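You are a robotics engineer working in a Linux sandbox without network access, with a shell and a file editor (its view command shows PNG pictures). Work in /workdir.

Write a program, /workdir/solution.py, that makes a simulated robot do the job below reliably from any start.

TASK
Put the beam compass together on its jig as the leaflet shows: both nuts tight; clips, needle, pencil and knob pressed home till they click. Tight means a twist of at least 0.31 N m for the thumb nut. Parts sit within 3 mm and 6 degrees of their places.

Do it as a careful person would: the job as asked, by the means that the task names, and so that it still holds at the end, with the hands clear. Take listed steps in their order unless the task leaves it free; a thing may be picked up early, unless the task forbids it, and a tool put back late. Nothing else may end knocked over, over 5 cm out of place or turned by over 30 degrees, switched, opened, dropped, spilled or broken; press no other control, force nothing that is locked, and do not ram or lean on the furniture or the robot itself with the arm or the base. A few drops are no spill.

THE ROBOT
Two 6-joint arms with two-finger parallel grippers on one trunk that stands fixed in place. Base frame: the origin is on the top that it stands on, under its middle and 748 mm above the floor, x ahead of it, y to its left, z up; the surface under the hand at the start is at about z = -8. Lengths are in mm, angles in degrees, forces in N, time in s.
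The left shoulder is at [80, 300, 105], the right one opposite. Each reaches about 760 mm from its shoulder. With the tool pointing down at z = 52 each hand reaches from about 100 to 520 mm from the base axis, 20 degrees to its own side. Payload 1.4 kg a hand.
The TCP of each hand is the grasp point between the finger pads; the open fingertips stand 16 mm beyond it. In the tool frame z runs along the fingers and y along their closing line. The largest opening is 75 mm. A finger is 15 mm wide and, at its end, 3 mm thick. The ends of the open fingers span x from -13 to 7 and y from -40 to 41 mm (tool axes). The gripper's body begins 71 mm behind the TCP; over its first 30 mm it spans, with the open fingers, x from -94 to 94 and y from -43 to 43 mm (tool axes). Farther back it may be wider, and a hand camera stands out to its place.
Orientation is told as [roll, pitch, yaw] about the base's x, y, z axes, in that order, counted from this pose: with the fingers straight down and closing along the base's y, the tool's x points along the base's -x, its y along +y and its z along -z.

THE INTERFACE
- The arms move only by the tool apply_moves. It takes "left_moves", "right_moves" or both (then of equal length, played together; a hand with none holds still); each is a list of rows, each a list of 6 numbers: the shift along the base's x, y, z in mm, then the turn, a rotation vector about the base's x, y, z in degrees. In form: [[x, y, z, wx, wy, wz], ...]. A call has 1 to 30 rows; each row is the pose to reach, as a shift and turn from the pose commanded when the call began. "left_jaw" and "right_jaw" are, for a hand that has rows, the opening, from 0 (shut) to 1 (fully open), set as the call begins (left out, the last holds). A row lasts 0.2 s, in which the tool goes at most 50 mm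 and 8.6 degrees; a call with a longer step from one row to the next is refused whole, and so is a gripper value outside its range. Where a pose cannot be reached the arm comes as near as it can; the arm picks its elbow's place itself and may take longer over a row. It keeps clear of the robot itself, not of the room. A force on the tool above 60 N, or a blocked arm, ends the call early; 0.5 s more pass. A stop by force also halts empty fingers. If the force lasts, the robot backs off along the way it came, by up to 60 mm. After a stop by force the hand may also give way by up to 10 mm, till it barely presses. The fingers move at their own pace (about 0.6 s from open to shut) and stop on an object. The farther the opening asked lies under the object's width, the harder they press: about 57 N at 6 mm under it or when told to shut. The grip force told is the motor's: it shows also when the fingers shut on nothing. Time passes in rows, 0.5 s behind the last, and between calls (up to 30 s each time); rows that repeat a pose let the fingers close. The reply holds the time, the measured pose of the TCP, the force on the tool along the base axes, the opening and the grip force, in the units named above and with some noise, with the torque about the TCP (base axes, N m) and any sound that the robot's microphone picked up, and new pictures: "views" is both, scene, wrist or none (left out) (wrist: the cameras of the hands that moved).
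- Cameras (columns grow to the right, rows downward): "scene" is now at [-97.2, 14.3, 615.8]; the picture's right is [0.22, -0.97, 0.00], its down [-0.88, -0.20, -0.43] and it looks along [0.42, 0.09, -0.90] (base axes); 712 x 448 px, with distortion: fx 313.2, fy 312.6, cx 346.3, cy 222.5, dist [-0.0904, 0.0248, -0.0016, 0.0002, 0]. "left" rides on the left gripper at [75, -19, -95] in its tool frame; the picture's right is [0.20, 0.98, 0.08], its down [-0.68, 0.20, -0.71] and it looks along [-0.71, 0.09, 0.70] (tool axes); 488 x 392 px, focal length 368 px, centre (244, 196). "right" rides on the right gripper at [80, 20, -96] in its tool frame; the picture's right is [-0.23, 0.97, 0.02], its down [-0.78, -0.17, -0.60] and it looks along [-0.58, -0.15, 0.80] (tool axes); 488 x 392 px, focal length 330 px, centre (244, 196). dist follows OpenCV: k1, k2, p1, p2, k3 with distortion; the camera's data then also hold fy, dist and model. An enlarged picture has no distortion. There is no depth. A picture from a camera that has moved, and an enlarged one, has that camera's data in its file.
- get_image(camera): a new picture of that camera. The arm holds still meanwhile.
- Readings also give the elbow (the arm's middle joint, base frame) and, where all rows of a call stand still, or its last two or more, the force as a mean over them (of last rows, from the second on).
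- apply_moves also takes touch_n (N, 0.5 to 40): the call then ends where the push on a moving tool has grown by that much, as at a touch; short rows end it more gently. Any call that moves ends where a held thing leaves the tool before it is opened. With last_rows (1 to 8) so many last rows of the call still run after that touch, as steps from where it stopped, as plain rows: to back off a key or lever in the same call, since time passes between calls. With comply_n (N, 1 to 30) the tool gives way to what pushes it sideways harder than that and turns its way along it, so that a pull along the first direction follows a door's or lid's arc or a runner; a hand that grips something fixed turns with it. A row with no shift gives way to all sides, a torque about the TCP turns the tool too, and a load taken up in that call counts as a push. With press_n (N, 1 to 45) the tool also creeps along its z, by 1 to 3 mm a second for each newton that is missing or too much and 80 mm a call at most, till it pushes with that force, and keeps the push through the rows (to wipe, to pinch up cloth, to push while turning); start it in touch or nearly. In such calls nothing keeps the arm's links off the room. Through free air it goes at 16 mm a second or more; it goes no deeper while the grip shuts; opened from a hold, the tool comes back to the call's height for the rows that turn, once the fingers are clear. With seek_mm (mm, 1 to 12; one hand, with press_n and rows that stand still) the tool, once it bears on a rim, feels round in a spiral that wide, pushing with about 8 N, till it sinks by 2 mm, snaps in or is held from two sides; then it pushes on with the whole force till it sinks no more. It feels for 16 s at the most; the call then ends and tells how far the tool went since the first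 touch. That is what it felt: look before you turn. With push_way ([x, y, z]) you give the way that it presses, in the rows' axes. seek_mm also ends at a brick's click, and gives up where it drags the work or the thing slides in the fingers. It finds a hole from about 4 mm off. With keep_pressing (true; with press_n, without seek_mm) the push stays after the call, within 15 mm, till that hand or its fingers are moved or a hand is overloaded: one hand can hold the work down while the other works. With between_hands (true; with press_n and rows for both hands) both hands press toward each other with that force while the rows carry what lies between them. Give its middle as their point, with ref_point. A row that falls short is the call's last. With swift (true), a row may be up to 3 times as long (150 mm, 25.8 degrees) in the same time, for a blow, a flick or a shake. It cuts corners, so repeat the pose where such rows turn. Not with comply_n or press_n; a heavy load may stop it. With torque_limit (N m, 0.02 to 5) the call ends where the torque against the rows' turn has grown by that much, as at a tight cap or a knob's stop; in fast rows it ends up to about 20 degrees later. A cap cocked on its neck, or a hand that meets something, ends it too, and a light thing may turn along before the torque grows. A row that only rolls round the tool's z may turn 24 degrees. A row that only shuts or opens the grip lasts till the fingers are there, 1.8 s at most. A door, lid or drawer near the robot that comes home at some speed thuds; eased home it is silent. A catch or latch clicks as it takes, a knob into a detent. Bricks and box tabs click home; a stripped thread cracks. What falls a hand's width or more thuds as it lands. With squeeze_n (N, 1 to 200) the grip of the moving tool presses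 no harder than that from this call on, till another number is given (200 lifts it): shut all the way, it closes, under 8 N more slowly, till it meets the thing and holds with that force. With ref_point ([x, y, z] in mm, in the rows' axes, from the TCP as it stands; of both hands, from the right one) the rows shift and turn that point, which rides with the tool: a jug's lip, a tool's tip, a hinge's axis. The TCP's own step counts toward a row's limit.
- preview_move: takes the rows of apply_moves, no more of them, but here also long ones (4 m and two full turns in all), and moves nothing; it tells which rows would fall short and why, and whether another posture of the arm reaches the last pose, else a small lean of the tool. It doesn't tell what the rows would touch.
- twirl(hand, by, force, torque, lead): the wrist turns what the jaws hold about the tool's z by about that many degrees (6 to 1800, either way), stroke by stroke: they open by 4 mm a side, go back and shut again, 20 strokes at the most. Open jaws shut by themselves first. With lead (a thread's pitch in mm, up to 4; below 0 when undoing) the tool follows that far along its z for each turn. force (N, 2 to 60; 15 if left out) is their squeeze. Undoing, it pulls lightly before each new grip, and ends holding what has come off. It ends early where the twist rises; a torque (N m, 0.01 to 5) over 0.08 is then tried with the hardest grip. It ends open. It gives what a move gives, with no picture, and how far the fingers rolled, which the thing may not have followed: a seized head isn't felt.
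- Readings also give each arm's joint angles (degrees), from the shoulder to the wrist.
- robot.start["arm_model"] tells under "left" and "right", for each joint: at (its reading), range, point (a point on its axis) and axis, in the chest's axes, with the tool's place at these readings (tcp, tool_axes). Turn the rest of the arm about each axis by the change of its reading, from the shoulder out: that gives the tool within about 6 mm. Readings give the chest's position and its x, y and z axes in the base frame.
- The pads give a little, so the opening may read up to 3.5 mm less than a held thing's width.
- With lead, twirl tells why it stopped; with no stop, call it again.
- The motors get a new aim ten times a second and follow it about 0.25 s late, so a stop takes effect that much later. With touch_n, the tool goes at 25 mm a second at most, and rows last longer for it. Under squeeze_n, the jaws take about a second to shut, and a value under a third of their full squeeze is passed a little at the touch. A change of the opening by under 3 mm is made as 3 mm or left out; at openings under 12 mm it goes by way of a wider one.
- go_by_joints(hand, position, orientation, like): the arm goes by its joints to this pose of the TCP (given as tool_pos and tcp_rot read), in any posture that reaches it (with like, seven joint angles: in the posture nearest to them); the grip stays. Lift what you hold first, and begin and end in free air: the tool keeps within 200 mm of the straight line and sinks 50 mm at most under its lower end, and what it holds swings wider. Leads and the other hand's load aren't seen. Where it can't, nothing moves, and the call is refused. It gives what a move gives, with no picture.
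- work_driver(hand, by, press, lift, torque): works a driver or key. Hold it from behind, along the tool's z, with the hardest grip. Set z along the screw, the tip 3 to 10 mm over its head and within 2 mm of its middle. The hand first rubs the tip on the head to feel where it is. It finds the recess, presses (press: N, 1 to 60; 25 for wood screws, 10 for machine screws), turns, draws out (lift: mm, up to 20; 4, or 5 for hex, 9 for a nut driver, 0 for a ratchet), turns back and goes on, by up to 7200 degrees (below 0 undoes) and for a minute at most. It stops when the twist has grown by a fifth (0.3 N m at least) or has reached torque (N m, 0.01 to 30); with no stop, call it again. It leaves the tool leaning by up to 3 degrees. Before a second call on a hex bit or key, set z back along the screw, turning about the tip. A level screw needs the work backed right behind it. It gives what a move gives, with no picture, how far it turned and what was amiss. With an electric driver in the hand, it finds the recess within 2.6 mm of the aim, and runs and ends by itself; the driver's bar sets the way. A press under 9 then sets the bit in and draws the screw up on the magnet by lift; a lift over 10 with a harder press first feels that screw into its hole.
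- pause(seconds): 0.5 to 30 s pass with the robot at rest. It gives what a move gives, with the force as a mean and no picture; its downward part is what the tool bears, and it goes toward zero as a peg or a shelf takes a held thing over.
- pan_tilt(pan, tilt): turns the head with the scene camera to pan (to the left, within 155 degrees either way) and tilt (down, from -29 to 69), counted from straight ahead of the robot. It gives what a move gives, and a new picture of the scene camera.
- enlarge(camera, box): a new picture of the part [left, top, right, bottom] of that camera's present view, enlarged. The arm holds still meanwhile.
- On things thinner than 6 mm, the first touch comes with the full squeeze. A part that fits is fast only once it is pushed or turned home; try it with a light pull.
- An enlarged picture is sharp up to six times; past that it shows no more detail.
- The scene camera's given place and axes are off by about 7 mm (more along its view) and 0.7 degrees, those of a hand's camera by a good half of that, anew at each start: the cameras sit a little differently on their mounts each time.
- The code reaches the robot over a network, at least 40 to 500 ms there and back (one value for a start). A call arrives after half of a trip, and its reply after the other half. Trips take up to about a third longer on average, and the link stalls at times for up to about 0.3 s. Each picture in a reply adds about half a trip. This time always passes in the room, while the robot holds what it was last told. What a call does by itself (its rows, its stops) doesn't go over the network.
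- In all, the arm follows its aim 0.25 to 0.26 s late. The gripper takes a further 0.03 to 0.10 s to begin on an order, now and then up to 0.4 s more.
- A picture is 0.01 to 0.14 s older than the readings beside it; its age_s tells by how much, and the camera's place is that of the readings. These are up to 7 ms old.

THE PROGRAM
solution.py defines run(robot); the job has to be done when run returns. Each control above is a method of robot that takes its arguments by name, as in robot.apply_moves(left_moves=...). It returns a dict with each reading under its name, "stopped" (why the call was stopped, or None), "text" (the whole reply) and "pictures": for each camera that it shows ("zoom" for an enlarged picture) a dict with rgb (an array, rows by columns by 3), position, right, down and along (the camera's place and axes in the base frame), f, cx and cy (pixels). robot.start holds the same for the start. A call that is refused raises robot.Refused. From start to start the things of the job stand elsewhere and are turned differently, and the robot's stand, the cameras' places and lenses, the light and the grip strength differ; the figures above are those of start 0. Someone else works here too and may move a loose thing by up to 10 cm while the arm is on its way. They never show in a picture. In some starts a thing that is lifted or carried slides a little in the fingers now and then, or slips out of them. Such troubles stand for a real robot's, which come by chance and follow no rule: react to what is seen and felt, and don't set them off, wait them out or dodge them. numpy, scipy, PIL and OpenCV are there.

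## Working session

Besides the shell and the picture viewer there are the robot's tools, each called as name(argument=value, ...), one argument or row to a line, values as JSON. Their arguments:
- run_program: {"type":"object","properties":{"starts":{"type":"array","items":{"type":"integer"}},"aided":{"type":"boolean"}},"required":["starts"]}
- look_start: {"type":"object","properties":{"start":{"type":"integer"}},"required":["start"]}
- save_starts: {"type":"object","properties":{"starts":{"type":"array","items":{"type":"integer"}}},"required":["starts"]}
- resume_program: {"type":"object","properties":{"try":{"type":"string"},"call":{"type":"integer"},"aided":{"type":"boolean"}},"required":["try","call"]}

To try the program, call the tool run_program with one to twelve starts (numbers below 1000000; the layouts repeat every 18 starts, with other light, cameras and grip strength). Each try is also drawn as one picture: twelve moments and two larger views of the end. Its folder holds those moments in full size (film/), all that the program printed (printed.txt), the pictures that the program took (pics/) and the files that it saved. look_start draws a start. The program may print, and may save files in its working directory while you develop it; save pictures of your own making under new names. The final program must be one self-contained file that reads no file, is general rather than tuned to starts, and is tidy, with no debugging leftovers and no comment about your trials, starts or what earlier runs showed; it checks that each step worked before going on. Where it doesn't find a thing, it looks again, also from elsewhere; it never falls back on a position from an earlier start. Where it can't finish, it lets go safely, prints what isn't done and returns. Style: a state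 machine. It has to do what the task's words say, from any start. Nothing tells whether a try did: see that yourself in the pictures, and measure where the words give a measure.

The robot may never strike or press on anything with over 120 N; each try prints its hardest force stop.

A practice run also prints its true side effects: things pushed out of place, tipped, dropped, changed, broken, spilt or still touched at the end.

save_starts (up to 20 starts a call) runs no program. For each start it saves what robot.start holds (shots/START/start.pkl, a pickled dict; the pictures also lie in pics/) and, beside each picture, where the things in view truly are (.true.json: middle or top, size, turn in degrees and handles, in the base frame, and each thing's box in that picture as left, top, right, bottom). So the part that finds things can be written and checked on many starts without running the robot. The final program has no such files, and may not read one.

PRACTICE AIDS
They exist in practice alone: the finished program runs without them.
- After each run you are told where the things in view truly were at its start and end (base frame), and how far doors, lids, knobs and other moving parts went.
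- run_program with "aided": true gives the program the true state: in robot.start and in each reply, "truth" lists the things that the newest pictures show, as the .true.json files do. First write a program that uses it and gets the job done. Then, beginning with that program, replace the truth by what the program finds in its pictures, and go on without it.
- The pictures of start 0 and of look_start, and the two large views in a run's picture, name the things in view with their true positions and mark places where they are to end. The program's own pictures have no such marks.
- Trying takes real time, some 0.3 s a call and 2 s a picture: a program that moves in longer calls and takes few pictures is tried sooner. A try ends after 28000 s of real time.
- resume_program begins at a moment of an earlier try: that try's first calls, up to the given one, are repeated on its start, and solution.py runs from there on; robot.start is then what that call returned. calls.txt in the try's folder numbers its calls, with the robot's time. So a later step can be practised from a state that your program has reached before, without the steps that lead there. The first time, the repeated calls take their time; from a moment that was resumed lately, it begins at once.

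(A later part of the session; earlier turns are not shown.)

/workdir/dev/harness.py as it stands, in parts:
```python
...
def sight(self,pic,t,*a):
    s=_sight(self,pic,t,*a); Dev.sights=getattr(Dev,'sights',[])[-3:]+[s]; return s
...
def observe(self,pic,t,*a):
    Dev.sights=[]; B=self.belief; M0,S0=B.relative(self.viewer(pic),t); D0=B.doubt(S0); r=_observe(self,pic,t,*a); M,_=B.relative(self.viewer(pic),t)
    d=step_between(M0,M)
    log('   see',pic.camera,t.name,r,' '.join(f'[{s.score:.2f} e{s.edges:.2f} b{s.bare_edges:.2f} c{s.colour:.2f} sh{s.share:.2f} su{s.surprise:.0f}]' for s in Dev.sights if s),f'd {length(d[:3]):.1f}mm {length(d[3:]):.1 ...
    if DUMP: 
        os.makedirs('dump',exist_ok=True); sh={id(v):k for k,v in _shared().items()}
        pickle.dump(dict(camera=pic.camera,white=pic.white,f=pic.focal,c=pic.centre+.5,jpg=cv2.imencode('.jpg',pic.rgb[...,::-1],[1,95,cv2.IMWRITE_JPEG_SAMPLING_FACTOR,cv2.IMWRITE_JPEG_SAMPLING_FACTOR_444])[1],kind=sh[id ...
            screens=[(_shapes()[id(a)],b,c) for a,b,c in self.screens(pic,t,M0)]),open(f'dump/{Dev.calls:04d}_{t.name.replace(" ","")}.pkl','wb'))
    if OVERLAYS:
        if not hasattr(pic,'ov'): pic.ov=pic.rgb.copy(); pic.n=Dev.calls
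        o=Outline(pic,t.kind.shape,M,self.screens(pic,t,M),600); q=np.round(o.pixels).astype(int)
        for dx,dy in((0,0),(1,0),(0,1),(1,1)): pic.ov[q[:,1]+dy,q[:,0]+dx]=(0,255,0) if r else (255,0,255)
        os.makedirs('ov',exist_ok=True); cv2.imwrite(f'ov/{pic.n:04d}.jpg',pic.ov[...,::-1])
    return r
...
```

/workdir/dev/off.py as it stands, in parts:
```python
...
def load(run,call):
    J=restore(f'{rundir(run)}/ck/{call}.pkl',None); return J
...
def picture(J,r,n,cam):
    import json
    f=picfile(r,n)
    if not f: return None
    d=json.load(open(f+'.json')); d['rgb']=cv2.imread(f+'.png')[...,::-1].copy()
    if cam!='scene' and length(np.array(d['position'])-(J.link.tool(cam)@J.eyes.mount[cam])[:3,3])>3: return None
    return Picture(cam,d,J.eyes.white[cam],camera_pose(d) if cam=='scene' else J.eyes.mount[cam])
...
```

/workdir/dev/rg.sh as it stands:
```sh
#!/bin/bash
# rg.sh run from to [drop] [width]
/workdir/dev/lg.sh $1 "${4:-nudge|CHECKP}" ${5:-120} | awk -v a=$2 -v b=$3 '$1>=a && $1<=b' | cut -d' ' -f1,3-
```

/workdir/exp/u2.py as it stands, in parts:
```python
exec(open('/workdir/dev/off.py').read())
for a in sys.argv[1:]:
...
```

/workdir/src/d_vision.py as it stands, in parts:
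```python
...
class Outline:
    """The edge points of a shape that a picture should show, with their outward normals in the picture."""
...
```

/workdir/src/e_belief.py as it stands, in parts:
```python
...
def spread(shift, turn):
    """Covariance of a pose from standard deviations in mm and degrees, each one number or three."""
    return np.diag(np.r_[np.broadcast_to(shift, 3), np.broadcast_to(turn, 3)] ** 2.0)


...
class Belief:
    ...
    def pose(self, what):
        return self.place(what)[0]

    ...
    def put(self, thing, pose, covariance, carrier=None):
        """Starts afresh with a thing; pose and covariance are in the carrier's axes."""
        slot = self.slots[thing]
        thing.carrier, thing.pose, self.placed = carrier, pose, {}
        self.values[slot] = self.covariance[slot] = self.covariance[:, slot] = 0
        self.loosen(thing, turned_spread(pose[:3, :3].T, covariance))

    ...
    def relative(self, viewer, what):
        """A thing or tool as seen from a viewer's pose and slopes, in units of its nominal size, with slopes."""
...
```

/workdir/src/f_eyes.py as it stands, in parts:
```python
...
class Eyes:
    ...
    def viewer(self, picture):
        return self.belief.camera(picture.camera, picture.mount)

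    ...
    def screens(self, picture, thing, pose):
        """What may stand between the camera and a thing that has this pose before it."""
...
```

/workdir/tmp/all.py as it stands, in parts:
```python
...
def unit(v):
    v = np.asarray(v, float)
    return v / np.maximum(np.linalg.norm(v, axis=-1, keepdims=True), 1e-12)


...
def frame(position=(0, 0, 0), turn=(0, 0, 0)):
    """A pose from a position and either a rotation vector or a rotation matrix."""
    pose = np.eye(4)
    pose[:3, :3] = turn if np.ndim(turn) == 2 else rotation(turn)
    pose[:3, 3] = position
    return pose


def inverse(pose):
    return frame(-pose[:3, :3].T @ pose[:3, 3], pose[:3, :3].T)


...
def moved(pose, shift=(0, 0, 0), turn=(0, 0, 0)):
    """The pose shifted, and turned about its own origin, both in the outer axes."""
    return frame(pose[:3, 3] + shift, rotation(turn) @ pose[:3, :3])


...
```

View /workdir/tmp/a.png

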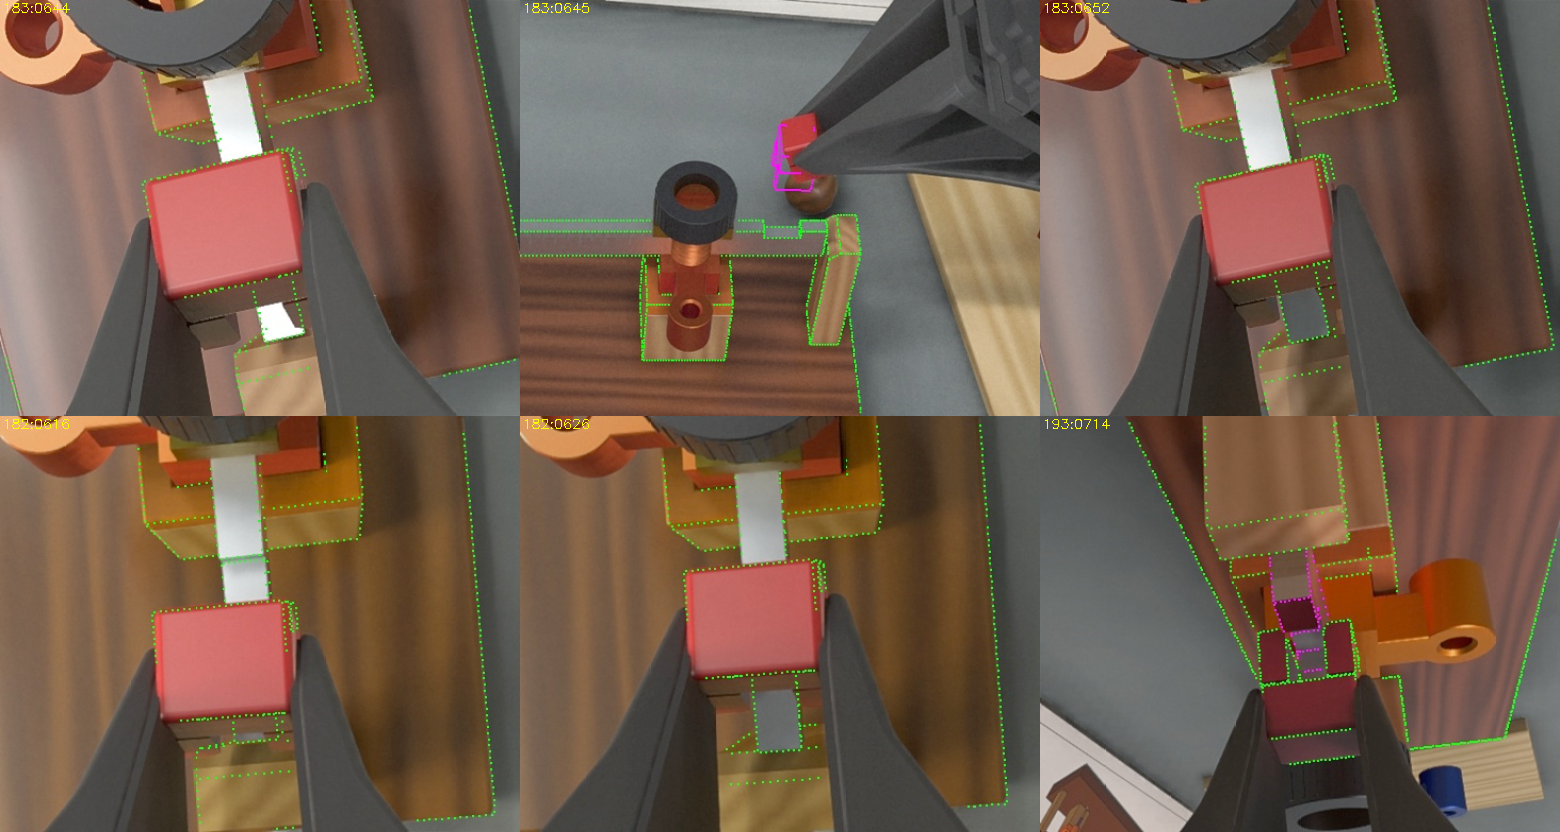

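```bash
cd /workdir && cat src/f_eyes.py
```

```text
# --------------------------------------------------------------------------- looking

CELL = 200
CELLS = [np.array([x, y, 0.0]) for x in (200, 400, 600) for y in range(-500, 701, CELL)]
BEYOND_DOUBT, SURE, FOUND, SEEN, GONE = 0.76, 0.66, 0.58, 0.5, 0.4


def camera_pose(data):
    left, _, right = np.linalg.svd(np.c_[data["right"], data["down"], data["along"]])
    return frame(data["position"], left @ right)


def white_of(rgb):
    """The camera's colour cast, from the greyish pixels of a picture."""
    pixels, white = np.float32(rgb[::4, ::4]), np.ones(3, np.float32)
    for limit in (0.1, 0.05, 0.04):
        _, saturation, brightness = hue_saturation_brightness(pixels / white)
        grey = pixels[(saturation < limit) & (brightness > 65) & (brightness < 235)]
        if len(grey) > 200:
            white = np.median(grey / grey.mean(axis=1, keepdims=True), axis=0)
    return white


def cells_near(point):
    return sorted(CELLS, key=lambda cell: length((cell - point)[:2]))


def distinct(guesses, kind, angle, most):
    """The best of (score, pose) that lie apart or differ by more than an angle."""
    kept = []
    for score, pose in sorted(guesses, key=lambda each: -each[0]):
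        if all(length(carry(pose - other, kind.shape.middle)) > 20
               or length(step_between(nearest_twin(kind, pose, other, 1), other)[3:]) > angle for _, other in kept):
            kept.append((score, pose))
        if len(kept) == most:
            break
    return kept


def best_span(values):
    """The run of values with the greatest sum."""
    sums = np.r_[0, np.cumsum(values)]
    end = max(np.argmax(sums - np.minimum.accumulate(sums)), 1)
    return slice(np.argmin(sums[:end]), end)


class Eyes:
    """Takes pictures, finds things in them and tells the belief."""

    def __init__(self, link, belief):
        self.link, self.belief = link, belief
        self.lens = dict(link.reading["pictures"])
        self.white = {camera: white_of(data["rgb"]) for camera, data in self.lens.items()}
        self.mount = {hand: inverse(link.tool(hand)) @ camera_pose(self.lens[hand]) for hand in HANDS}
        self.mount["scene"] = camera_pose(self.lens["scene"])

    def turn_head(self, point):
        offset = point - self.mount["scene"][:3, 3]
        pan, tilt = np.degrees([math.atan2(offset[1], offset[0]), math.atan2(-offset[2], length(offset[:2]))])
        self.lens["scene"] = self.link.call("pan_tilt", pan=float(pan), tilt=float(min(tilt, 66)))["pictures"]["scene"]
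        self.mount["scene"] = camera_pose(self.lens["scene"])

    def balance(self, camera):
        self.white[camera] = white_of(self.link.call("get_image", camera=camera)["pictures"][camera]["rgb"])

    def pixels(self, camera, points):
        """Where points lie in a camera's plain picture, and its pixels per mm there."""
        lens = self.lens[camera]
        seen = carry(inverse(self.belief.camera(camera, self.mount[camera])[0]), np.atleast_2d(points))
        depth = np.maximum(seen[:, 2:], 30)
        flat = seen[:, :2] / depth
        (k1, k2), square = lens.get("dist", (0, 0))[:2], np.minimum(np.sum(flat ** 2, axis=1, keepdims=True), 2)
        return flat * (1 + k1 * square + k2 * square ** 2) * lens["f"] + (lens["cx"], lens["cy"]), lens["f"] / depth

    def snap(self, camera, points, border):
        """An enlarged picture of the points, with a border of so many mm."""
        size = np.array(self.lens[camera]["rgb"].shape[1::-1])
        pixels, per_mm = self.pixels(camera, points)
        if camera == "scene" and np.any(np.abs(pixels - size / 2) + border * per_mm > size / 2):
            self.turn_head(np.atleast_2d(points).mean(axis=0))
            pixels, per_mm = self.pixels(camera, points)
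        low, high = np.clip([(pixels - border * per_mm).min(axis=0), (pixels + border * per_mm).max(axis=0)], 0, size)
        half = size / 2 * np.clip(((high - low) / size).max(), 1 / 6, 1)
        middle = np.clip((low + high) / 2, half, size - half)
        reply = self.link.call("enlarge", camera=camera, box=[round(v) for v in np.r_[middle - half, middle + half]])
        return Picture(camera, reply["pictures"]["zoom"], self.white[camera], self.mount[camera])

    def viewer(self, picture):
        return self.belief.camera(picture.camera, picture.mount)

    def body(self, hand):
        """(shape, pose) of the pieces of an arm, the fingers first."""
        tool, frames = self.belief.pose(hand), self.belief.frames(hand, self.belief.links[hand])
        pieces = [(shape, tool @ frame(Y * side * self.link.opening(hand) / 2)) for side, shape in FINGERS.items()]
        pieces += [(shape, frames[link]) for link, shape in ARM_BODY.items()]
        return pieces + [(CAMERA_BODY, tool @ self.mount[hand])]

    def screens(self, picture, thing, pose):
        """What may stand between the camera and a thing that has this pose before it."""
        eye, size = inverse(self.viewer(picture)[0]), self.belief.size(thing)
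        bodies = [(other.kind.fittings or other.kind.shape, self.belief.pose(other), self.belief.size(other), 0.5)
                  for other in self.belief.located() if other is not thing]
        for hand in HANDS:
            own = hand == picture.camera
            bodies += [(shape, place, 1, (0.7 if own else 1.5) if k < 2 else 5)
                       for k, (shape, place) in enumerate(self.body(hand)[:2 if own else None])]
        target, screens = carry(pose, thing.kind.shape.middle) * size, []
        for shape, place, scale, grown in bodies:
            seen = eye @ place
            middle = carry(seen, shape.middle * scale)
            nearest = target * np.clip(middle @ target / (target @ target), 0, 1)
            if length(middle - nearest) < shape.radius * scale + thing.kind.shape.radius * size + 15:
                screens.append((shape, np.diag([1 / scale] * 3 + [1]) @ inverse(seen) @ np.diag([size] * 3 + [1]), grown))
        return screens

    def corners(self, thing):
        return carry(self.belief.pose(thing), thing.kind.shape.corners * self.belief.size(thing))

    def sight(self, picture, thing, slack=(0.1, 0.05)):
        expected, slopes = self.belief.relative(self.viewer(picture), thing)
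        doubt = self.belief.doubt(slopes) + turned_spread(expected[:3, :3], self.belief.freedom(thing, *slack))
        return track(picture, thing.kind.shape, expected, doubt, self.screens(picture, thing, expected))

    def observe(self, picture, thing, least=SEEN):
        """Looks for a thing near where it is believed to be. True if seen, False if missing, None if out of sight."""
        sighting, radius = self.sight(picture, thing), thing.kind.shape.radius
        if sighting is None or sighting.share * radius < 2.5:
            return None
        if sighting.score < SURE:
            slack = 3, min(6, 200 / radius)
            shifted = self.sight(picture, thing, slack)
            if shifted and shifted.score > max(sighting.score, SEEN) + 0.08 and shifted.share > min(0.35, 10 / radius):
                self.belief.stir(thing, *slack)
                if thing.kind is JIG and picture.camera in HANDS:
                    self.belief.doubt_errors(picture.camera, 0.15)
                sighting = shifted
        if sighting.score < least:
            return False if sighting.share > 0.3 else None
        self.absorb(picture, thing, sighting)
        return True

    def absorb(self, picture, what, sighting):
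        self.belief.absorb(lambda: self.belief.relative(self.viewer(picture), what),
                           sighting.pose, sighting.information, sighting.pull)

    def look(self, camera, things, points=None, border=15, least=SEEN):
        """Takes one picture of the points, or else of the things, and observes each thing."""
        points = np.vstack([self.corners(thing) for thing in things]) if points is None else points
        picture = self.snap(camera, points, border)
        return [self.observe(picture, thing, least) for thing in things]

    def misses(self, camera, thing):
        """Whether a thing is missing even at a second look that allows for more doubt."""
        if self.look(camera, [thing]) != [False]:
            return False
        self.belief.loosen(thing, spread(3, min(8, 280 / thing.kind.shape.radius)))
        return self.look(camera, [thing], least=GONE) == [False]

    def look_at_fingers(self, hand):
        """Learns how a hand's camera sits on it, from the fingers in its picture."""
        opening = self.link.opening(hand)
        shape = Shape(finger_solids(opening, 1) + finger_solids(opening, -1), spacing=1)
        tips = [(0, side * opening / 2, z) for side in (-1, 1) for z in (-20, FINGERTIP)]
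        picture = self.snap(hand, carry(self.belief.pose(hand), tips), 14)
        expected, slopes = self.belief.relative(self.viewer(picture), hand)
        sighting = track(picture, shape, expected, self.belief.doubt(slopes) + spread(0.1, 0.05), [])
        if sighting is None or sighting.edges < SEEN:
            return False
        self.absorb(picture, hand, sighting)
        return True


class Finder:
    """Searches pictures for things whose place is not known."""

    def __init__(self, eyes, jig):
        self.eyes, self.belief, self.jig, self.tiles = eyes, eyes.belief, jig, {}

    def claimed(self, picture, thing):
        """The areas of a picture that show the thing's look-alikes."""
        eye, areas = inverse(self.eyes.viewer(picture)[0]), []
        for other in self.belief.located():
            alike = thing.kind.grips and set(other.kind.shape.paints) & set(thing.kind.shape.paints)
            if other is not thing and (alike or other.kind in (LEAFLET, JIG) or other.carrier):
                pose, size = eye @ self.belief.pose(other), self.belief.size(other) + 0.08 * (other.kind is LEAFLET)
                solids = [carry(pose, solid.corners * size) for solid in other.kind.shape.solids[other.kind is JIG:]]
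                areas += [picture.project(corners) for corners in solids if corners[:, 2].min() > 30]
        return areas

    def grounded(self, picture, thing, pose):
        """The pose, slid along the line of sight onto the jig's base if it is seen against that."""
        if not (thing.kind.grips and self.jig.located):
            return pose
        base, to_jig = JIG.shape.solids[0], inverse(self.belief.pose(self.jig))
        corners = carry(to_jig @ pose, thing.kind.shape.corners * self.belief.scale) / self.belief.scale
        sight = pose[:3, 3] - self.eyes.viewer(picture)[0][:3, 3]
        shift = sight / sight[2] * (base.corners[:, 2].max() - corners[:, 2].min())
        off_middle = corners.mean(axis=0) + to_jig[:3, :3] @ shift - base.middle
        return moved(pose, shift * self.belief.scale) if np.all(np.abs(off_middle[:2]) < base.half[:2]) else pose

    def guesses(self, picture, thing, spot, rests, reach, heading=None):
        """(score, pose in the base frame) of clearly different ways in which a thing may lie near a spot."""
        kind, eye, claimed = thing.kind, self.eyes.viewer(picture)[0], self.claimed(picture, thing)
        unsure = kind.scaled and self.belief.covariance[0, 0] > 0.02 ** 2
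        doubt, found = turned_spread(eye[:3, :3].T, spread((1, 1, 0.01), 0.001)), []
        pixels = reach * picture.focal / max(carry(inverse(eye), spot)[2], 100)
        for size in (0.95, 1, 1.05) if unsure else (self.belief.size(thing),):
            poses = [kind.resting(turn, yaw, spot, size) for turn, span in rests
                     for yaw in np.arange(0, span, np.clip(400 / kind.shape.radius, 3, 15))]
            poses = [inverse(eye) @ pose for pose in poses if heading is None or abs(pose[:3, 0] @ heading) > 0.99]
            poses = [frame(pose[:3, 3] / size, pose[:3, :3]) for pose in poses]
            found += [(score, eye @ frame(pose[:3, 3] * size, pose[:3, :3]))
                      for score, pose in search(picture, kind.crown or kind.shape, poses, doubt, pixels, (), claimed)]
        return distinct(found, kind, 25, 7)

    def suppose(self, thing, pose):
        """Begins with a rough pose. A board lies on the same table as the jig, and the beam on one of its faces."""
        base = self.jig if self.jig.located and thing is not self.jig else None
        pose, doubt = inverse(self.belief.pose(base)) @ pose, spread((8, 8, 6), min(8, 280 / thing.kind.shape.radius))
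        if thing.kind is BEAM:
            roll = math.degrees(math.atan2(pose[2, 1], pose[2, 2]))
            pose = pose @ frame(8 * Z, X * (90 * round(roll / 90) - roll)) @ frame(-8 * Z)
            doubt = turned_spread(pose[:3, :3], spread(8, (0.4, 2, 2)))
        elif not thing.kind.grips:
            pose[2, 3] *= base is None
            doubt = spread((8, 8, 0.3 if base else 6), (0.05, 0.05, 3))
        self.belief.put(thing, pose, doubt, base)
        self.belief.hand_over(thing, None)

    def test(self, picture, thing, pose):
        """The score and the fitted pose of a guess."""
        self.suppose(thing, pose)
        sighting, thing.pose = self.eyes.sight(picture, thing), None
        if sighting is None or sighting.share < 0.25:
            return 0, pose
        score = sighting.score - 0.3 * max(0.6 - sighting.share, 0) - 0.5 * max(0.35 - sighting.ends, 0)
        if not thing.kind.grips:
            return score, pose
        eye = self.eyes.viewer(picture)[0]
        pose = eye @ frame(sighting.pose[:3, 3] * self.belief.size(thing), sighting.pose[:3, :3])
        corners = carry(inverse(self.belief.pose(self.jig)) @ pose, thing.kind.shape.corners * self.belief.scale)
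        height, sight = corners[:, 2].min(), (pose - eye)[:3, 3]
        afloat = max(height - (24 if thing.kind.shape.radius > 50 else 14), 0)
        on_jig = JIG.shape.clearance(corners * (1, 1, 0) + 15 * Z).min() < 5
        return score - 0.03 * afloat * (not on_jig), moved(pose, sight / sight[2] * max(-height - 2, 0))

    def examine(self, camera, thing, pose):
        """Takes a close look at a guess, trying all ways of lying there. Gives the best score, pose and picture."""
        kind, corners = thing.kind, carry(pose, thing.kind.shape.corners * self.belief.size(thing))
        picture = self.eyes.snap(camera, corners, 30)
        spot = np.r_[carry(pose, kind.shape.middle)[:2], corners[:, 2].min()]
        others = self.guesses(picture, thing, spot, kind.leanings(), 20, pose[:3, 0] if kind.shape.radius > 100 else None)
        tests = [self.test(picture, thing, start) for start in [pose] + [start for _, start in others]]
        order = np.argsort([-score - 0.04 * (k == 0) for k, (score, _) in enumerate(tests)])
        return *self.test(picture, thing, tests[order[0]][1]), picture

    def accept(self, thing, score, pose, picture):
        thing.pose = None
        if score > FOUND:
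            self.suppose(thing, pose)
            self.eyes.observe(picture, thing)
        return score > FOUND

    def confirm(self, camera, thing, pose):
        """Sees a thing again near a pose, a small one on whatever face, or else forgets its place."""
        if thing.located and thing.kind.shape.radius > 50 and self.eyes.look(camera, [thing], border=30) == [True]:
            return True
        self.belief.lose(thing)
        return self.accept(thing, *self.examine(camera, thing, pose))

    def settle(self, thing):
        """Tells the belief that a thing rests on the board, jig or table that it all but touches."""
        belief, gaps = self.belief, {}
        for support in (each for each in belief.located() if each is self.jig or each.kind.fittings):
            corners = carry(inverse(belief.pose(support)), self.eyes.corners(thing)) / belief.scale
            top = support.kind.shape.solids[0]
            over = np.all(np.abs(corners - top.middle)[:, :2] < top.half[:2], axis=1)
            floors = np.where(over, top.corners[:, 2].max(), 0 if support is self.jig else -np.inf)
            gaps[support] = (corners[:, 2] - floors).min()
        support, kind = min(gaps, key=gaps.get), thing.kind
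        if -9 < gaps[support] < 4.5:
            pose = belief.relative(belief.place(support), thing)[0]
            ups = [(pose @ twin)[:3, :3] @ rotation(turn)[2] for twin in twins_of(kind, 1) for turn, _ in kind.rests]
            tilt = turn_onto(max(ups, key=lambda up: up[2]), Z)
            level = kind.flat and kind.stubby and length(tilt) < 11
            belief.absorb(lambda: belief.relative(belief.place(support), thing),
                          moved(pose, -Z * gaps[support], tilt * level), spread(2 * Z, 3 * level * (X + Y)))

    def trace_board(self, board):
        """Finds a plain board, whose size is not fixed, as the rectangle that holds the most of its colour."""
        picture = self.eyes.snap("scene", board.hint, 220)
        eye, scale, best = inverse(self.eyes.viewer(picture)[0]), self.belief.scale, 1000
        wood = np.float32(likeness(hue_saturation_brightness(picture.blurred(1)), "pine", False)) - 0.55
        for thing in self.belief.located():
            area = cv2.convexHull(np.int32(picture.project(carry(eye, self.eyes.corners(thing)))))
            cv2.fillConvexPoly(wood, area, -0.05 if thing.kind.grips else -0.3)
        ticks = np.arange(-220, 221, 2)
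        for yaw in range(90):
            pose = frame(board.hint, Z * yaw)
            grids = [np.stack(np.broadcast_arrays(ticks[:, None], ticks, z), axis=-1) for z in (0, 8)]
            flat = np.minimum(*(cv2.remap(wood, np.float32(picture.project(carry(eye @ pose, grid))), None,
                                          cv2.INTER_LINEAR, borderValue=-1) for grid in grids))
            ys = best_span(cv2.blur(flat, (1, 60)).max(axis=0))
            for _ in range(2):
                xs = best_span(flat[:, ys].sum(axis=1))
                ys = best_span(flat[xs].sum(axis=0))
            if flat[xs, ys].sum() > best:
                best, (across, along) = flat[xs, ys].sum(), np.array(flat[xs, ys].shape) / scale
                board.kind = head_board_kind(min(across, along), max(across, along))
                self.suppose(board, pose @ frame((ticks[xs].mean(), ticks[ys].mean(), 0), Z * 90 * (across > along)))
        if board.located:
            self.eyes.observe(picture, board)

    def tile(self, camera, cell, radius):
        key = camera, *cell[:2], radius
        if key not in self.tiles:
            self.tiles[key] = self.eyes.snap(camera, cell, radius)
        return self.tiles[key]

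    def candidates(self, camera, thing, cells):
        """The likeliest poses of a thing in some cells of the table."""
        kind, found = thing.kind, []
        floor = (self.belief.pose(self.jig)[2, 3] if self.jig.located else -5) + 6 * bool(kind.grips)
        for cell, rest in itertools.product(cells, kind.rests):
            picture = self.tile(camera, cell + Z * floor, 170 if kind.shape.radius < 100 else 280)
            found += [(score, self.grounded(picture, thing, pose))
                      for score, pose in self.guesses(picture, thing, cell + Z * floor, [rest], 0.7 * CELL)]
        return [pose for _, pose in distinct(found, kind, 10 if kind.shape.radius > 100 else 180, 5)]

    def find(self, camera, thing, cells, likely=(), refuted=()):
        """Tries the likely poses, then searches cells of the table, the first few first, doubting refuted spots."""
        def examined(poses):
            for score, pose, picture in (self.examine(camera, thing, pose) for pose in poses):
                doubts = sum(length((carry(pose, thing.kind.shape.middle) - spot)[:2]) < 20 for spot in refuted)
                yield score - 0.12 * doubts, pose, picture

        results = [(0, None, None), *((score + 0.1, *rest) for score, *rest in examined(likely))]
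        for some in filter(None, (cells[:4], cells[4:9], cells[9:])):
            if max(result[0] for result in results) > SURE:
                break
            for result in examined(self.candidates(camera, thing, some)):
                results.append(result)
                if result[0] > BEYOND_DOUBT:
                    break
        return self.accept(thing, *max(results, key=lambda result: result[0]))
```

```bash
cd /workdir && dev/rg.sh 049:183 622 640 'nudge|see .* (jig|nut|pad|knob|needle|pencil|head|beam)' 130; dev/rg.sh 049:182 592 614 'nudge|see .* (jig|nut|pad|knob|needle|pencil|head|beam)' 130; sed -n '/^class Belief/,$p' src/e_belief.py | grep -n "def put" -A75
```

```text
622 see right clip 1 True [0.63 e0.71 b0.82 c0.73 sh1.00 su2] [0.64 e0.72 b0.82 c0.73 sh1.00 su0] d 0.8mm 0.3deg
622 miss [-0.34 -0.9 1.46 0.56 0.04 0.81] F [-3.4 2.4 4.2]
624 see right clip 1 True [0.62 e0.70 b0.80 c0.73 sh1.00 su1] [0.64 e0.72 b0.82 c0.74 sh1.00 su0] d 0.4mm 0.2deg
624 miss [-0.36 -0.81 1.35 0.41 -0.18 0.49] F [-3 0.9 3.1]
626 see right clip 1 True [0.62 e0.70 b0.80 c0.73 sh1.00 su1] [0.64 e0.71 b0.82 c0.73 sh1.00 su0] d 0.1mm 0.1deg
626 miss [-0.42 -0.83 1.36 0.38 -0.19 0.48] F [-2.7 -0.4 4.7]
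628 see right clip 1 True [0.65 e0.72 b0.82 c0.74 sh1.00 su1] [0.67 e0.74 b0.85 c0.75 sh1.00 su0] d 0.3mm 0.1deg
628 miss [-0.55 -0.8 1.52 -0.02 -0.31 0.03] F [-2.4 -0.3 5.5]
630 see right clip 1 True [0.66 e0.73 b0.83 c0.75 sh1.00 su0] d 0.1mm 0.0deg
630 miss [-0.56 -0.88 1.71 -0.39 -0.43 0.14] F [-0.3 0.4 6.3]
632 see right clip 1 True [0.65 e0.73 b0.83 c0.74 sh1.00 su1] [0.66 e0.73 b0.83 c0.74 sh1.00 su0] d 0.4mm 0.1deg
632 miss [0.97 -2 1.46 -0.94 -0.19 0.33] F [0 -1.3 2.4]
634 see right clip 1 True [0.63 e0.71 b0.83 c0.71 sh1.00 su1] [0.63 e0.71 b0.83 c0.72 sh1.00 su0] d 0.3mm 0.1deg
634 miss [1.59 -3.15 0.84 0.23 0.29 -0.44] F [-0.3 2.4 1.6]
636 see right clip 1 True [0.62 e0.71 b0.81 c0.73 sh1.00 su2] [0.64 e0.72 b0.83 c0.72 sh1.00 su0] d 0.4mm 0.1deg
636 miss [2.32 -3.13 0.5 0.02 0.5 -0.32] F [-1.3 1.8 2.8]
636 aim 8 2.1
639 see right clip 1 True [0.50 e0.61 b0.79 c0.53 sh0.53 su7] [0.60 e0.72 b0.72 c0.85 sh0.50 su27] d 7.3mm 24.0deg
640 PLAN clip 1 right insert cost 3.9 open 0 lean 33/35 cpu 0.0
640 CHECKPOINT carry clip 1 cpu 77
592 see right clip 1 True [0.54 e0.61 b0.63 c0.84 sh1.00 su8] [0.56 e0.60 b0.60 c0.91 sh1.00 su8] d 6.9mm 12.9deg
592 miss [-3.96 -1 6.14 5.82 1.23 2.14] F [-5.8 0.4 3.2]
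594 see right clip 1 False [0.32 e0.39 b0.42 c0.66 sh1.00 su6] [0.43 e0.53 b0.53 c0.84 sh1.00 su20] d 0.0mm 0.0deg
595 see right clip 1 True [0.62 e0.65 b0.65 c0.92 sh1.00 su3] [0.62 e0.65 b0.65 c0.92 sh1.00 su3] d 4.2mm 10.4deg
595 miss [-0.53 -1.63 3.13 -0.47 1.51 2.04] F [-0.6 -2 0.6]
597 see right clip 1 True [0.54 e0.58 b0.59 c0.89 sh1.00 su5] [0.56 e0.60 b0.60 c0.92 sh1.00 su3] d 1.3mm 0.6deg
597 miss [1.2 -1.29 2.46 0.59 0.54 0.3] F [-4.4 2.2 4.3]
599 see right clip 1 True [0.55 e0.59 b0.59 c0.89 sh1.00 su1] [0.58 e0.61 b0.61 c0.93 sh1.00 su3] d 0.4mm 0.2deg
599 miss [1.18 -1.33 2.58 0.59 0.56 0.26] F [-4.1 -0.9 3.6]
601 see right clip 1 True [0.53 e0.57 b0.57 c0.89 sh1.00 su1] [0.57 e0.60 b0.60 c0.93 sh1.00 su2] d 0.3mm 0.2deg
601 miss [1.58 -1.42 2.26 0.37 0.69 -0.13] F [-5.5 -1.1 4.2]
603 see right clip 1 True [0.52 e0.56 b0.56 c0.89 sh1.00 su1] [0.58 e0.60 b0.61 c0.93 sh1.00 su3] d 0.6mm 0.2deg
603 miss [1.75 -1.5 1.85 0.1 0.66 0.05] F [-5.2 -1.5 5.1]
603 aim 6 1.8
606 see right clip 1 True [0.67 e0.74 b0.74 c0.87 sh0.52 su9] d 1.4mm 2.9deg
607 PLAN clip 1 right insert cost 4.0 open 0 lean 42/33 cpu 0.0
607 CHECKPOINT carry clip 1 cpu 69
609 see right clip 1 True [0.78 e0.80 b0.80 c0.96 sh0.55 su0] d 0.4mm 0.4deg
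609 CHECKPOINT insert clip 1 cpu 69
610 see right clip 1 True [0.78 e0.79 b0.79 c0.96 sh0.55 su0] d 0.1mm 0.2deg
611 see scene clip 1 True [-0.05 e0.05 b0.06 c0.22 sh0.84 su3] [0.80 e0.86 b0.86 c1.00 sh0.35 su20] d 9.2mm 18.0deg
613 see scene clip 1 True [0.70 e0.74 b0.77 c0.89 sh0.72 su2] d 0.8mm 0.3deg
614 see right clip 1 True [0.24 e0.49 b0.54 c0.68 sh0.52 su32] [0.63 e0.77 b0.77 c0.94 sh0.52 su15] d 7.7mm 16.7deg
614 miss [5.7 -2.75 -5.18 1.35 -16.48 0.56] F [1.2 0.4 0.3]
125:    def put(self, thing, pose, covariance, carrier=None):
126-        """Starts afresh with a thing; pose and covariance are in the carrier's axes."""
127-        slot = self.slots[thing]
128-        thing.carrier, thing.pose, self.placed = carrier, pose, {}
129-        self.values[slot] = self.covariance[slot] = self.covariance[:, slot] = 0
130-        self.loosen(thing, turned_spread(pose[:3, :3].T, covariance))
131-
132-    def lose(self, thing):
133-        if thing.located:
134-            thing.hint = self.pose(thing)[:3, 3]
135-        thing.carrier = thing.pose = None
136-        self.forget(thing, "size")
137-
138-    def hand_over(self, thing, carrier):
139-        """Lets a thing ride with another carrier from now on."""
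140-        (pose, slopes), (base, base_slopes) = self.place(thing), self.place(carrier)
141-        change = np.eye(len(self.values))
142-        change[self.slots[thing]] = np.linalg.solve(twists(pose), slopes - base_slopes)
143-        self.covariance = change @ self.covariance @ change.T
144-        self.values[self.slots[thing]] = 0
145-        thing.carrier, thing.pose, self.placed = carrier, inverse(base) @ pose, {}
146-
147-    def relative(self, viewer, what):
148-        """A thing or tool as seen from a viewer's pose and slopes, in units of its nominal size, with slopes."""
149-        (eye, eye_slopes), (pose, slopes) = viewer, self.place(what)
150-        seen = inverse(eye) @ pose
151-        slopes = np.linalg.solve(twists(frame(pose[:3, 3], eye[:3, :3])), slopes - eye_slopes)
152-        if what not in HANDS:
153-            size = self.size(what)
154-            seen[:3, 3] /= size
155-            slopes[:3, self.slots[what, "size"].start] -= seen[:3, 3]
156-            slopes[:3, self.slots["scale"].start] -= seen[:3, 3] * what.kind.scaled
157-            slopes[:3] /= size
158-        return seen, slopes
159-
160-    def doubt(self, slopes):
161-        return slopes @ self.covariance @ slopes.T
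162-
163-    def absorb(self, predict, pose, information, pull=np.zeros(6)):
164-        """Takes in a measured pose; predict gives that pose, with slopes, by the present values."""
165-        soften = np.linalg.inv(np.eye(6) + information @ spread(0.05, 0.03))
166-        information, pull, before = soften @ information, soften @ pull, self.values
167-        for _ in range(3):
168-            seen, slopes = predict()
169-            gain = self.covariance @ slopes.T @ np.linalg.inv(np.eye(6) + information @ self.doubt(slopes))
170-            news = step_between(seen, pose) + slopes @ (self.values - before)
171-            values = before + gain @ (information @ news + pull)
172-            change, self.values, self.placed = np.abs(values - self.values).max(), values, {}
173-            if change < 0.5:
174-                break
175-        self.covariance = self.covariance - gain @ information @ slopes @ self.covariance
176-        self.covariance = (self.covariance + self.covariance.T) / 2
177-        for thing in self.located():
178-            slot = self.slots[thing]
179-            thing.pose = thing.pose @ frame(self.values[slot][:3], self.values[slot][3:])
180-            self.values[slot] = 0
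```

```bash
cd /workdir && sed -n '/^class Outline/,/^def search/p' src/d_vision.py; grep -n '"red"' src/d_vision.py src/b_shapes.py
cat > exp/tl.py <<'E'
exec(open('/workdir/dev/off.py').read())
ims=[]
for a in sys.argv[1:]:
    r,c,n=a.split('@'); J=load(r,int(c)); t=J.part; h=t.carrier; pic=picture(J,r,int(n),h); P0=t.pose.copy(); best=[]
    for ang in (-36,-24,-12,0,12,24,36):
        top=frame(Z*19.8*J.belief.scale); P=moved(P0@top,turn=Y*ang)@inverse(top)
        J.belief.put(t,P,spread(1.5,3),h); s=J.eyes.sight(pic,t)
        M0=J.belief.relative(J.eyes.viewer(pic),t)[0]
        ray=unit(s.pose[:3,3])@s.pose[:3,:3]
        print(a,ang,f'{s.score:.2f} e{s.edges:.2f} b{s.bare_edges:.2f} c{s.colour:.2f} sh{s.share:.2f} su{s.surprise:.0f}',ray.round(2))
        if ang in(-24,0,24):
            o=Outline(pic,t.kind.shape,s.pose,J.eyes.screens(pic,t,s.pose),600); q=np.round(o.pixels).astype(int); im=pic.rgb.copy()
            for dx,dy in((0,0),(1,0),(0,1),(1,1)): im[q[:,1]+dy,q[:,0]+dx]=(0,255,0)
            m=q.mean(0).astype(int); w=int(np.ptp(q,axis=0).max()*.9); im=cv2.getRectSubPix(im,(2*w,2*w),tuple(map(float,m))); ims.append(cv2.resize(im,(380,380))[...,::-1])
cv2.imwrite('/workdir/tmp/a.png',np.vstack([np.hstack(ims[i:i+3]) for i in range(0,len(ims),3)]))
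E
python3 exp/tl.py 049:183@643@644 049:182@609@610
```

```text
class Outline:
    """The edge points of a shape that a picture should show, with their outward normals in the picture."""

    def __init__(self, picture, shape, pose, screens, most):
        index, contour = shape.edges_facing(inverse(pose)[:3, 3])
        points = carry(pose, shape.points[index])
        inside = np.all(np.abs(picture.project(points) - picture.size / 2) < picture.size / 2 - 4, axis=1)
        inside = np.flatnonzero(inside & (points[:, 2] > 25))
        lengths = np.linalg.norm(np.cross(shape.tangents[index[inside]] @ pose[:3, :3].T, unit(points[inside])), axis=1)
        evenly = inside[np.diff(np.round(np.cumsum(lengths)), prepend=0) > 0]
        chosen = tried = thinned(evenly, 2 * most)
        chosen = chosen[~shape.hides(inverse(pose)[:3, 3], shape.points[index[chosen]])]
        unscreened = len(chosen)
        for screen, seen_from, grown in screens:
            chosen = chosen[~screen.hides(seen_from[:3, 3], carry(seen_from, points[chosen]), grown)]
        self.share = len(inside) / max(len(index), 1) * len(chosen) / max(unscreened, 1)
        self.extent = len(chosen) * len(evenly) / max(len(tried), 1) * shape.spacing
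        chosen = thinned(chosen, most)
        index, self.contour, self.points = index[chosen], contour[chosen], points[chosen]
        self.pixels, self.paints = picture.project(self.points), shape.paints[index]
        along, outward = (picture.project(self.points + 0.1 * way @ pose[:3, :3].T) - self.pixels
                          for way in (shape.tangents[index], shape.face_a[index] + shape.face_b[index]))
        self.normals = unit(along[:, ::-1] * (-1, 1))
        self.normals[np.sum(self.normals * outward, axis=1) < 0] *= -1

    def __len__(self):
        return len(self.points)

    def steps_across(self, picture, reach):
        """Offsets and weights of the colour steps across each edge, and how well the colour inside each suits."""
        step = max(1.0, round(reach / 5) / 2)
        offsets = np.arange(-math.ceil(reach / step) - 3, math.ceil(reach / step) + 4) * step
        line = self.pixels[:, None] + offsets[:, None] * self.normals[:, None]
        aside = 1.5 * step * (self.normals[:, ::-1] * (1, -1))[:, None]
        rows = [cv2.remap(picture.blurred(step), np.float32(line + k * aside), None, cv2.INTER_LINEAR,
                          borderMode=cv2.BORDER_REPLICATE) for k in (-1, 0, 1)]
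        mean = sum(rows) / 3
        colours, suits = np.array(hue_saturation_brightness(mean)), np.zeros(mean.shape[:2])
        for paint in set(self.paints):
            suits[self.paints == paint] = likeness(colours[:, self.paints == paint], paint, picture.glossy)
        profile = cv2.transform(mean, OPPONENT)
        change = np.linalg.norm(profile[:, 3:-1] - profile[:, 1:-3], axis=2)
        sideways = np.linalg.norm(cv2.transform(rows[2] - rows[0], OPPONENT), axis=2)[:, 3:-3] / 1.5
        before, here, after = change[:, :-2], change[:, 1:-1], change[:, 2:]
        exact = np.clip((before - after) / np.minimum(2 * (before - 2 * here + after), -1e-6), -0.5, 0.5)
        energy = np.maximum(here ** 2 - 2 * sideways ** 2, 0) / (profile[:, 3:-3, 0] + 30) ** 2
        weights = ((here > before) & (here >= after)) * energy / (energy + 0.08 ** 2)
        return offsets[3:-3] + step * exact, weights, suits[:, :-6]

    def spill(self, picture, corners, width):
        """The share of a red shape's outer rim beyond which the red goes on."""
        rim = np.sum(self.pixels * self.normals, axis=1) > (picture.project(corners) @ self.normals.T).max(axis=0) - width
        if self.paints[0] != "red" or not rim.any():
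            return 0
        pixels = np.float32([self.pixels[rim] + side * 2 * width * self.normals[rim] for side in (-1, 1)])
        colours = hue_saturation_brightness(cv2.remap(picture.blurred(1), pixels, None, cv2.INTER_LINEAR))
        return np.mean(likeness(colours, "red", picture.glossy)[1] * (colours[1][1] > 0.8 * np.median(colours[1][0])))


@dataclass
class Sighting:
    """A shape's pose before the camera, what the picture tells about it, and how well it bears it out."""
    pose: np.ndarray
    information: np.ndarray
    pull: np.ndarray
    edges: float
    bare_edges: float
    ends: float
    colour: float
    share: float
    surprise: float
    spill: float

    @property
    def score(self):
        """Under glare the colours fail, and only a very good fit of the bare edges counts."""
        glared = 0.65 * self.bare_edges * min(self.colour / 0.35, 1)
        return max(self.edges * (0.6 + 0.4 * self.colour), glared) - 0.003 * self.surprise - 0.35 * self.spill


def grain(picture, shape, pose):
    """The size, in pixels, of the cells in which a shape is searched."""
    millimetres = np.clip(shape.radius / 14, 1.1, 2.5 if shape.radius < 200 else 5)
    return max(1.5, round(2 * millimetres * picture.focal / max(carry(pose, shape.middle)[2], shape.radius, 60)) / 2)


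def slid(picture, pose, doubt, anchor, pixel):
    """The likeliest pose, given the doubt about it, that puts the anchor point on the pixel."""
    for _ in range(2):
        point = carry(pose, anchor)
        slopes = picture.slopes(np.array([point, point]), np.eye(2), pose[:3, 3])
        step = doubt @ slopes.T @ np.linalg.solve(slopes @ doubt @ slopes.T, pixel - picture.project(point))
        pose = moved(pose, step[:3], step[3:])
    return pose


def search(picture, shape, poses, doubt, reach, screens=(), taken=()):
src/d_vision.py:6:    "red": ((-14, 10), (0.30, 1), (40, 999)),
src/d_vision.py:131:        if self.paints[0] != "red" or not rim.any():
src/d_vision.py:135:        return np.mean(likeness(colours, "red", picture.glossy)[1] * (colours[1][1] > 0.8 * np.median(colours[1][0])))
049:183@643@644 -36 0.65 e0.79 b0.86 c0.82 sh0.50 su28 [ 0.35  0.12 -0.93]
049:183@643@644 -24 0.70 e0.79 b0.85 c0.80 sh0.51 su8 [ 0.35  0.12 -0.93]
049:183@643@644 -12 0.52 e0.55 b0.57 c0.91 sh0.51 su2 [ 0.17  0.09 -0.98]
049:183@643@644 0 0.82 e0.84 b0.84 c1.00 sh0.55 su6 [-0.    0.02 -1.  ]
049:183@643@644 12 0.76 e0.84 b0.84 c1.00 sh0.61 su27 [-0.01  0.03 -1.  ]
049:183@643@644 24 0.25 e0.46 b0.48 c0.85 sh0.67 su12 [-0.33  0.07 -0.94]
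049:183@643@644 36 0.29 e0.42 b0.45 c0.78 sh0.69 su19 [-0.48  0.05 -0.87]
049:182@609@610 -36 0.42 e0.51 b0.68 c0.51 sh0.47 su8 [ 0.44  0.09 -0.89]
049:182@609@610 -24 0.49 e0.61 b0.75 c0.57 sh0.47 su4 [ 0.28  0.08 -0.96]
049:182@609@610 -12 0.77 e0.80 b0.80 c1.00 sh0.55 su10 [ 0.07  0.07 -1.  ]
049:182@609@610 0 0.86 e0.87 b0.87 c1.00 sh0.62 su3 [-0.01  0.03 -1.  ]
049:182@609@610 12 0.75 e0.80 b0.80 c1.00 sh0.73 su16 [-0.06  0.04 -1.  ]
049:182@609@610 24 0.30 e0.38 b0.50 c0.56 sh0.75 su8 [-0.36  0.05 -0.93]
049:182@609@610 36 0.28 e0.38 b0.48 c0.49 sh0.77 su10 [-0.57  0.02 -0.82]
```

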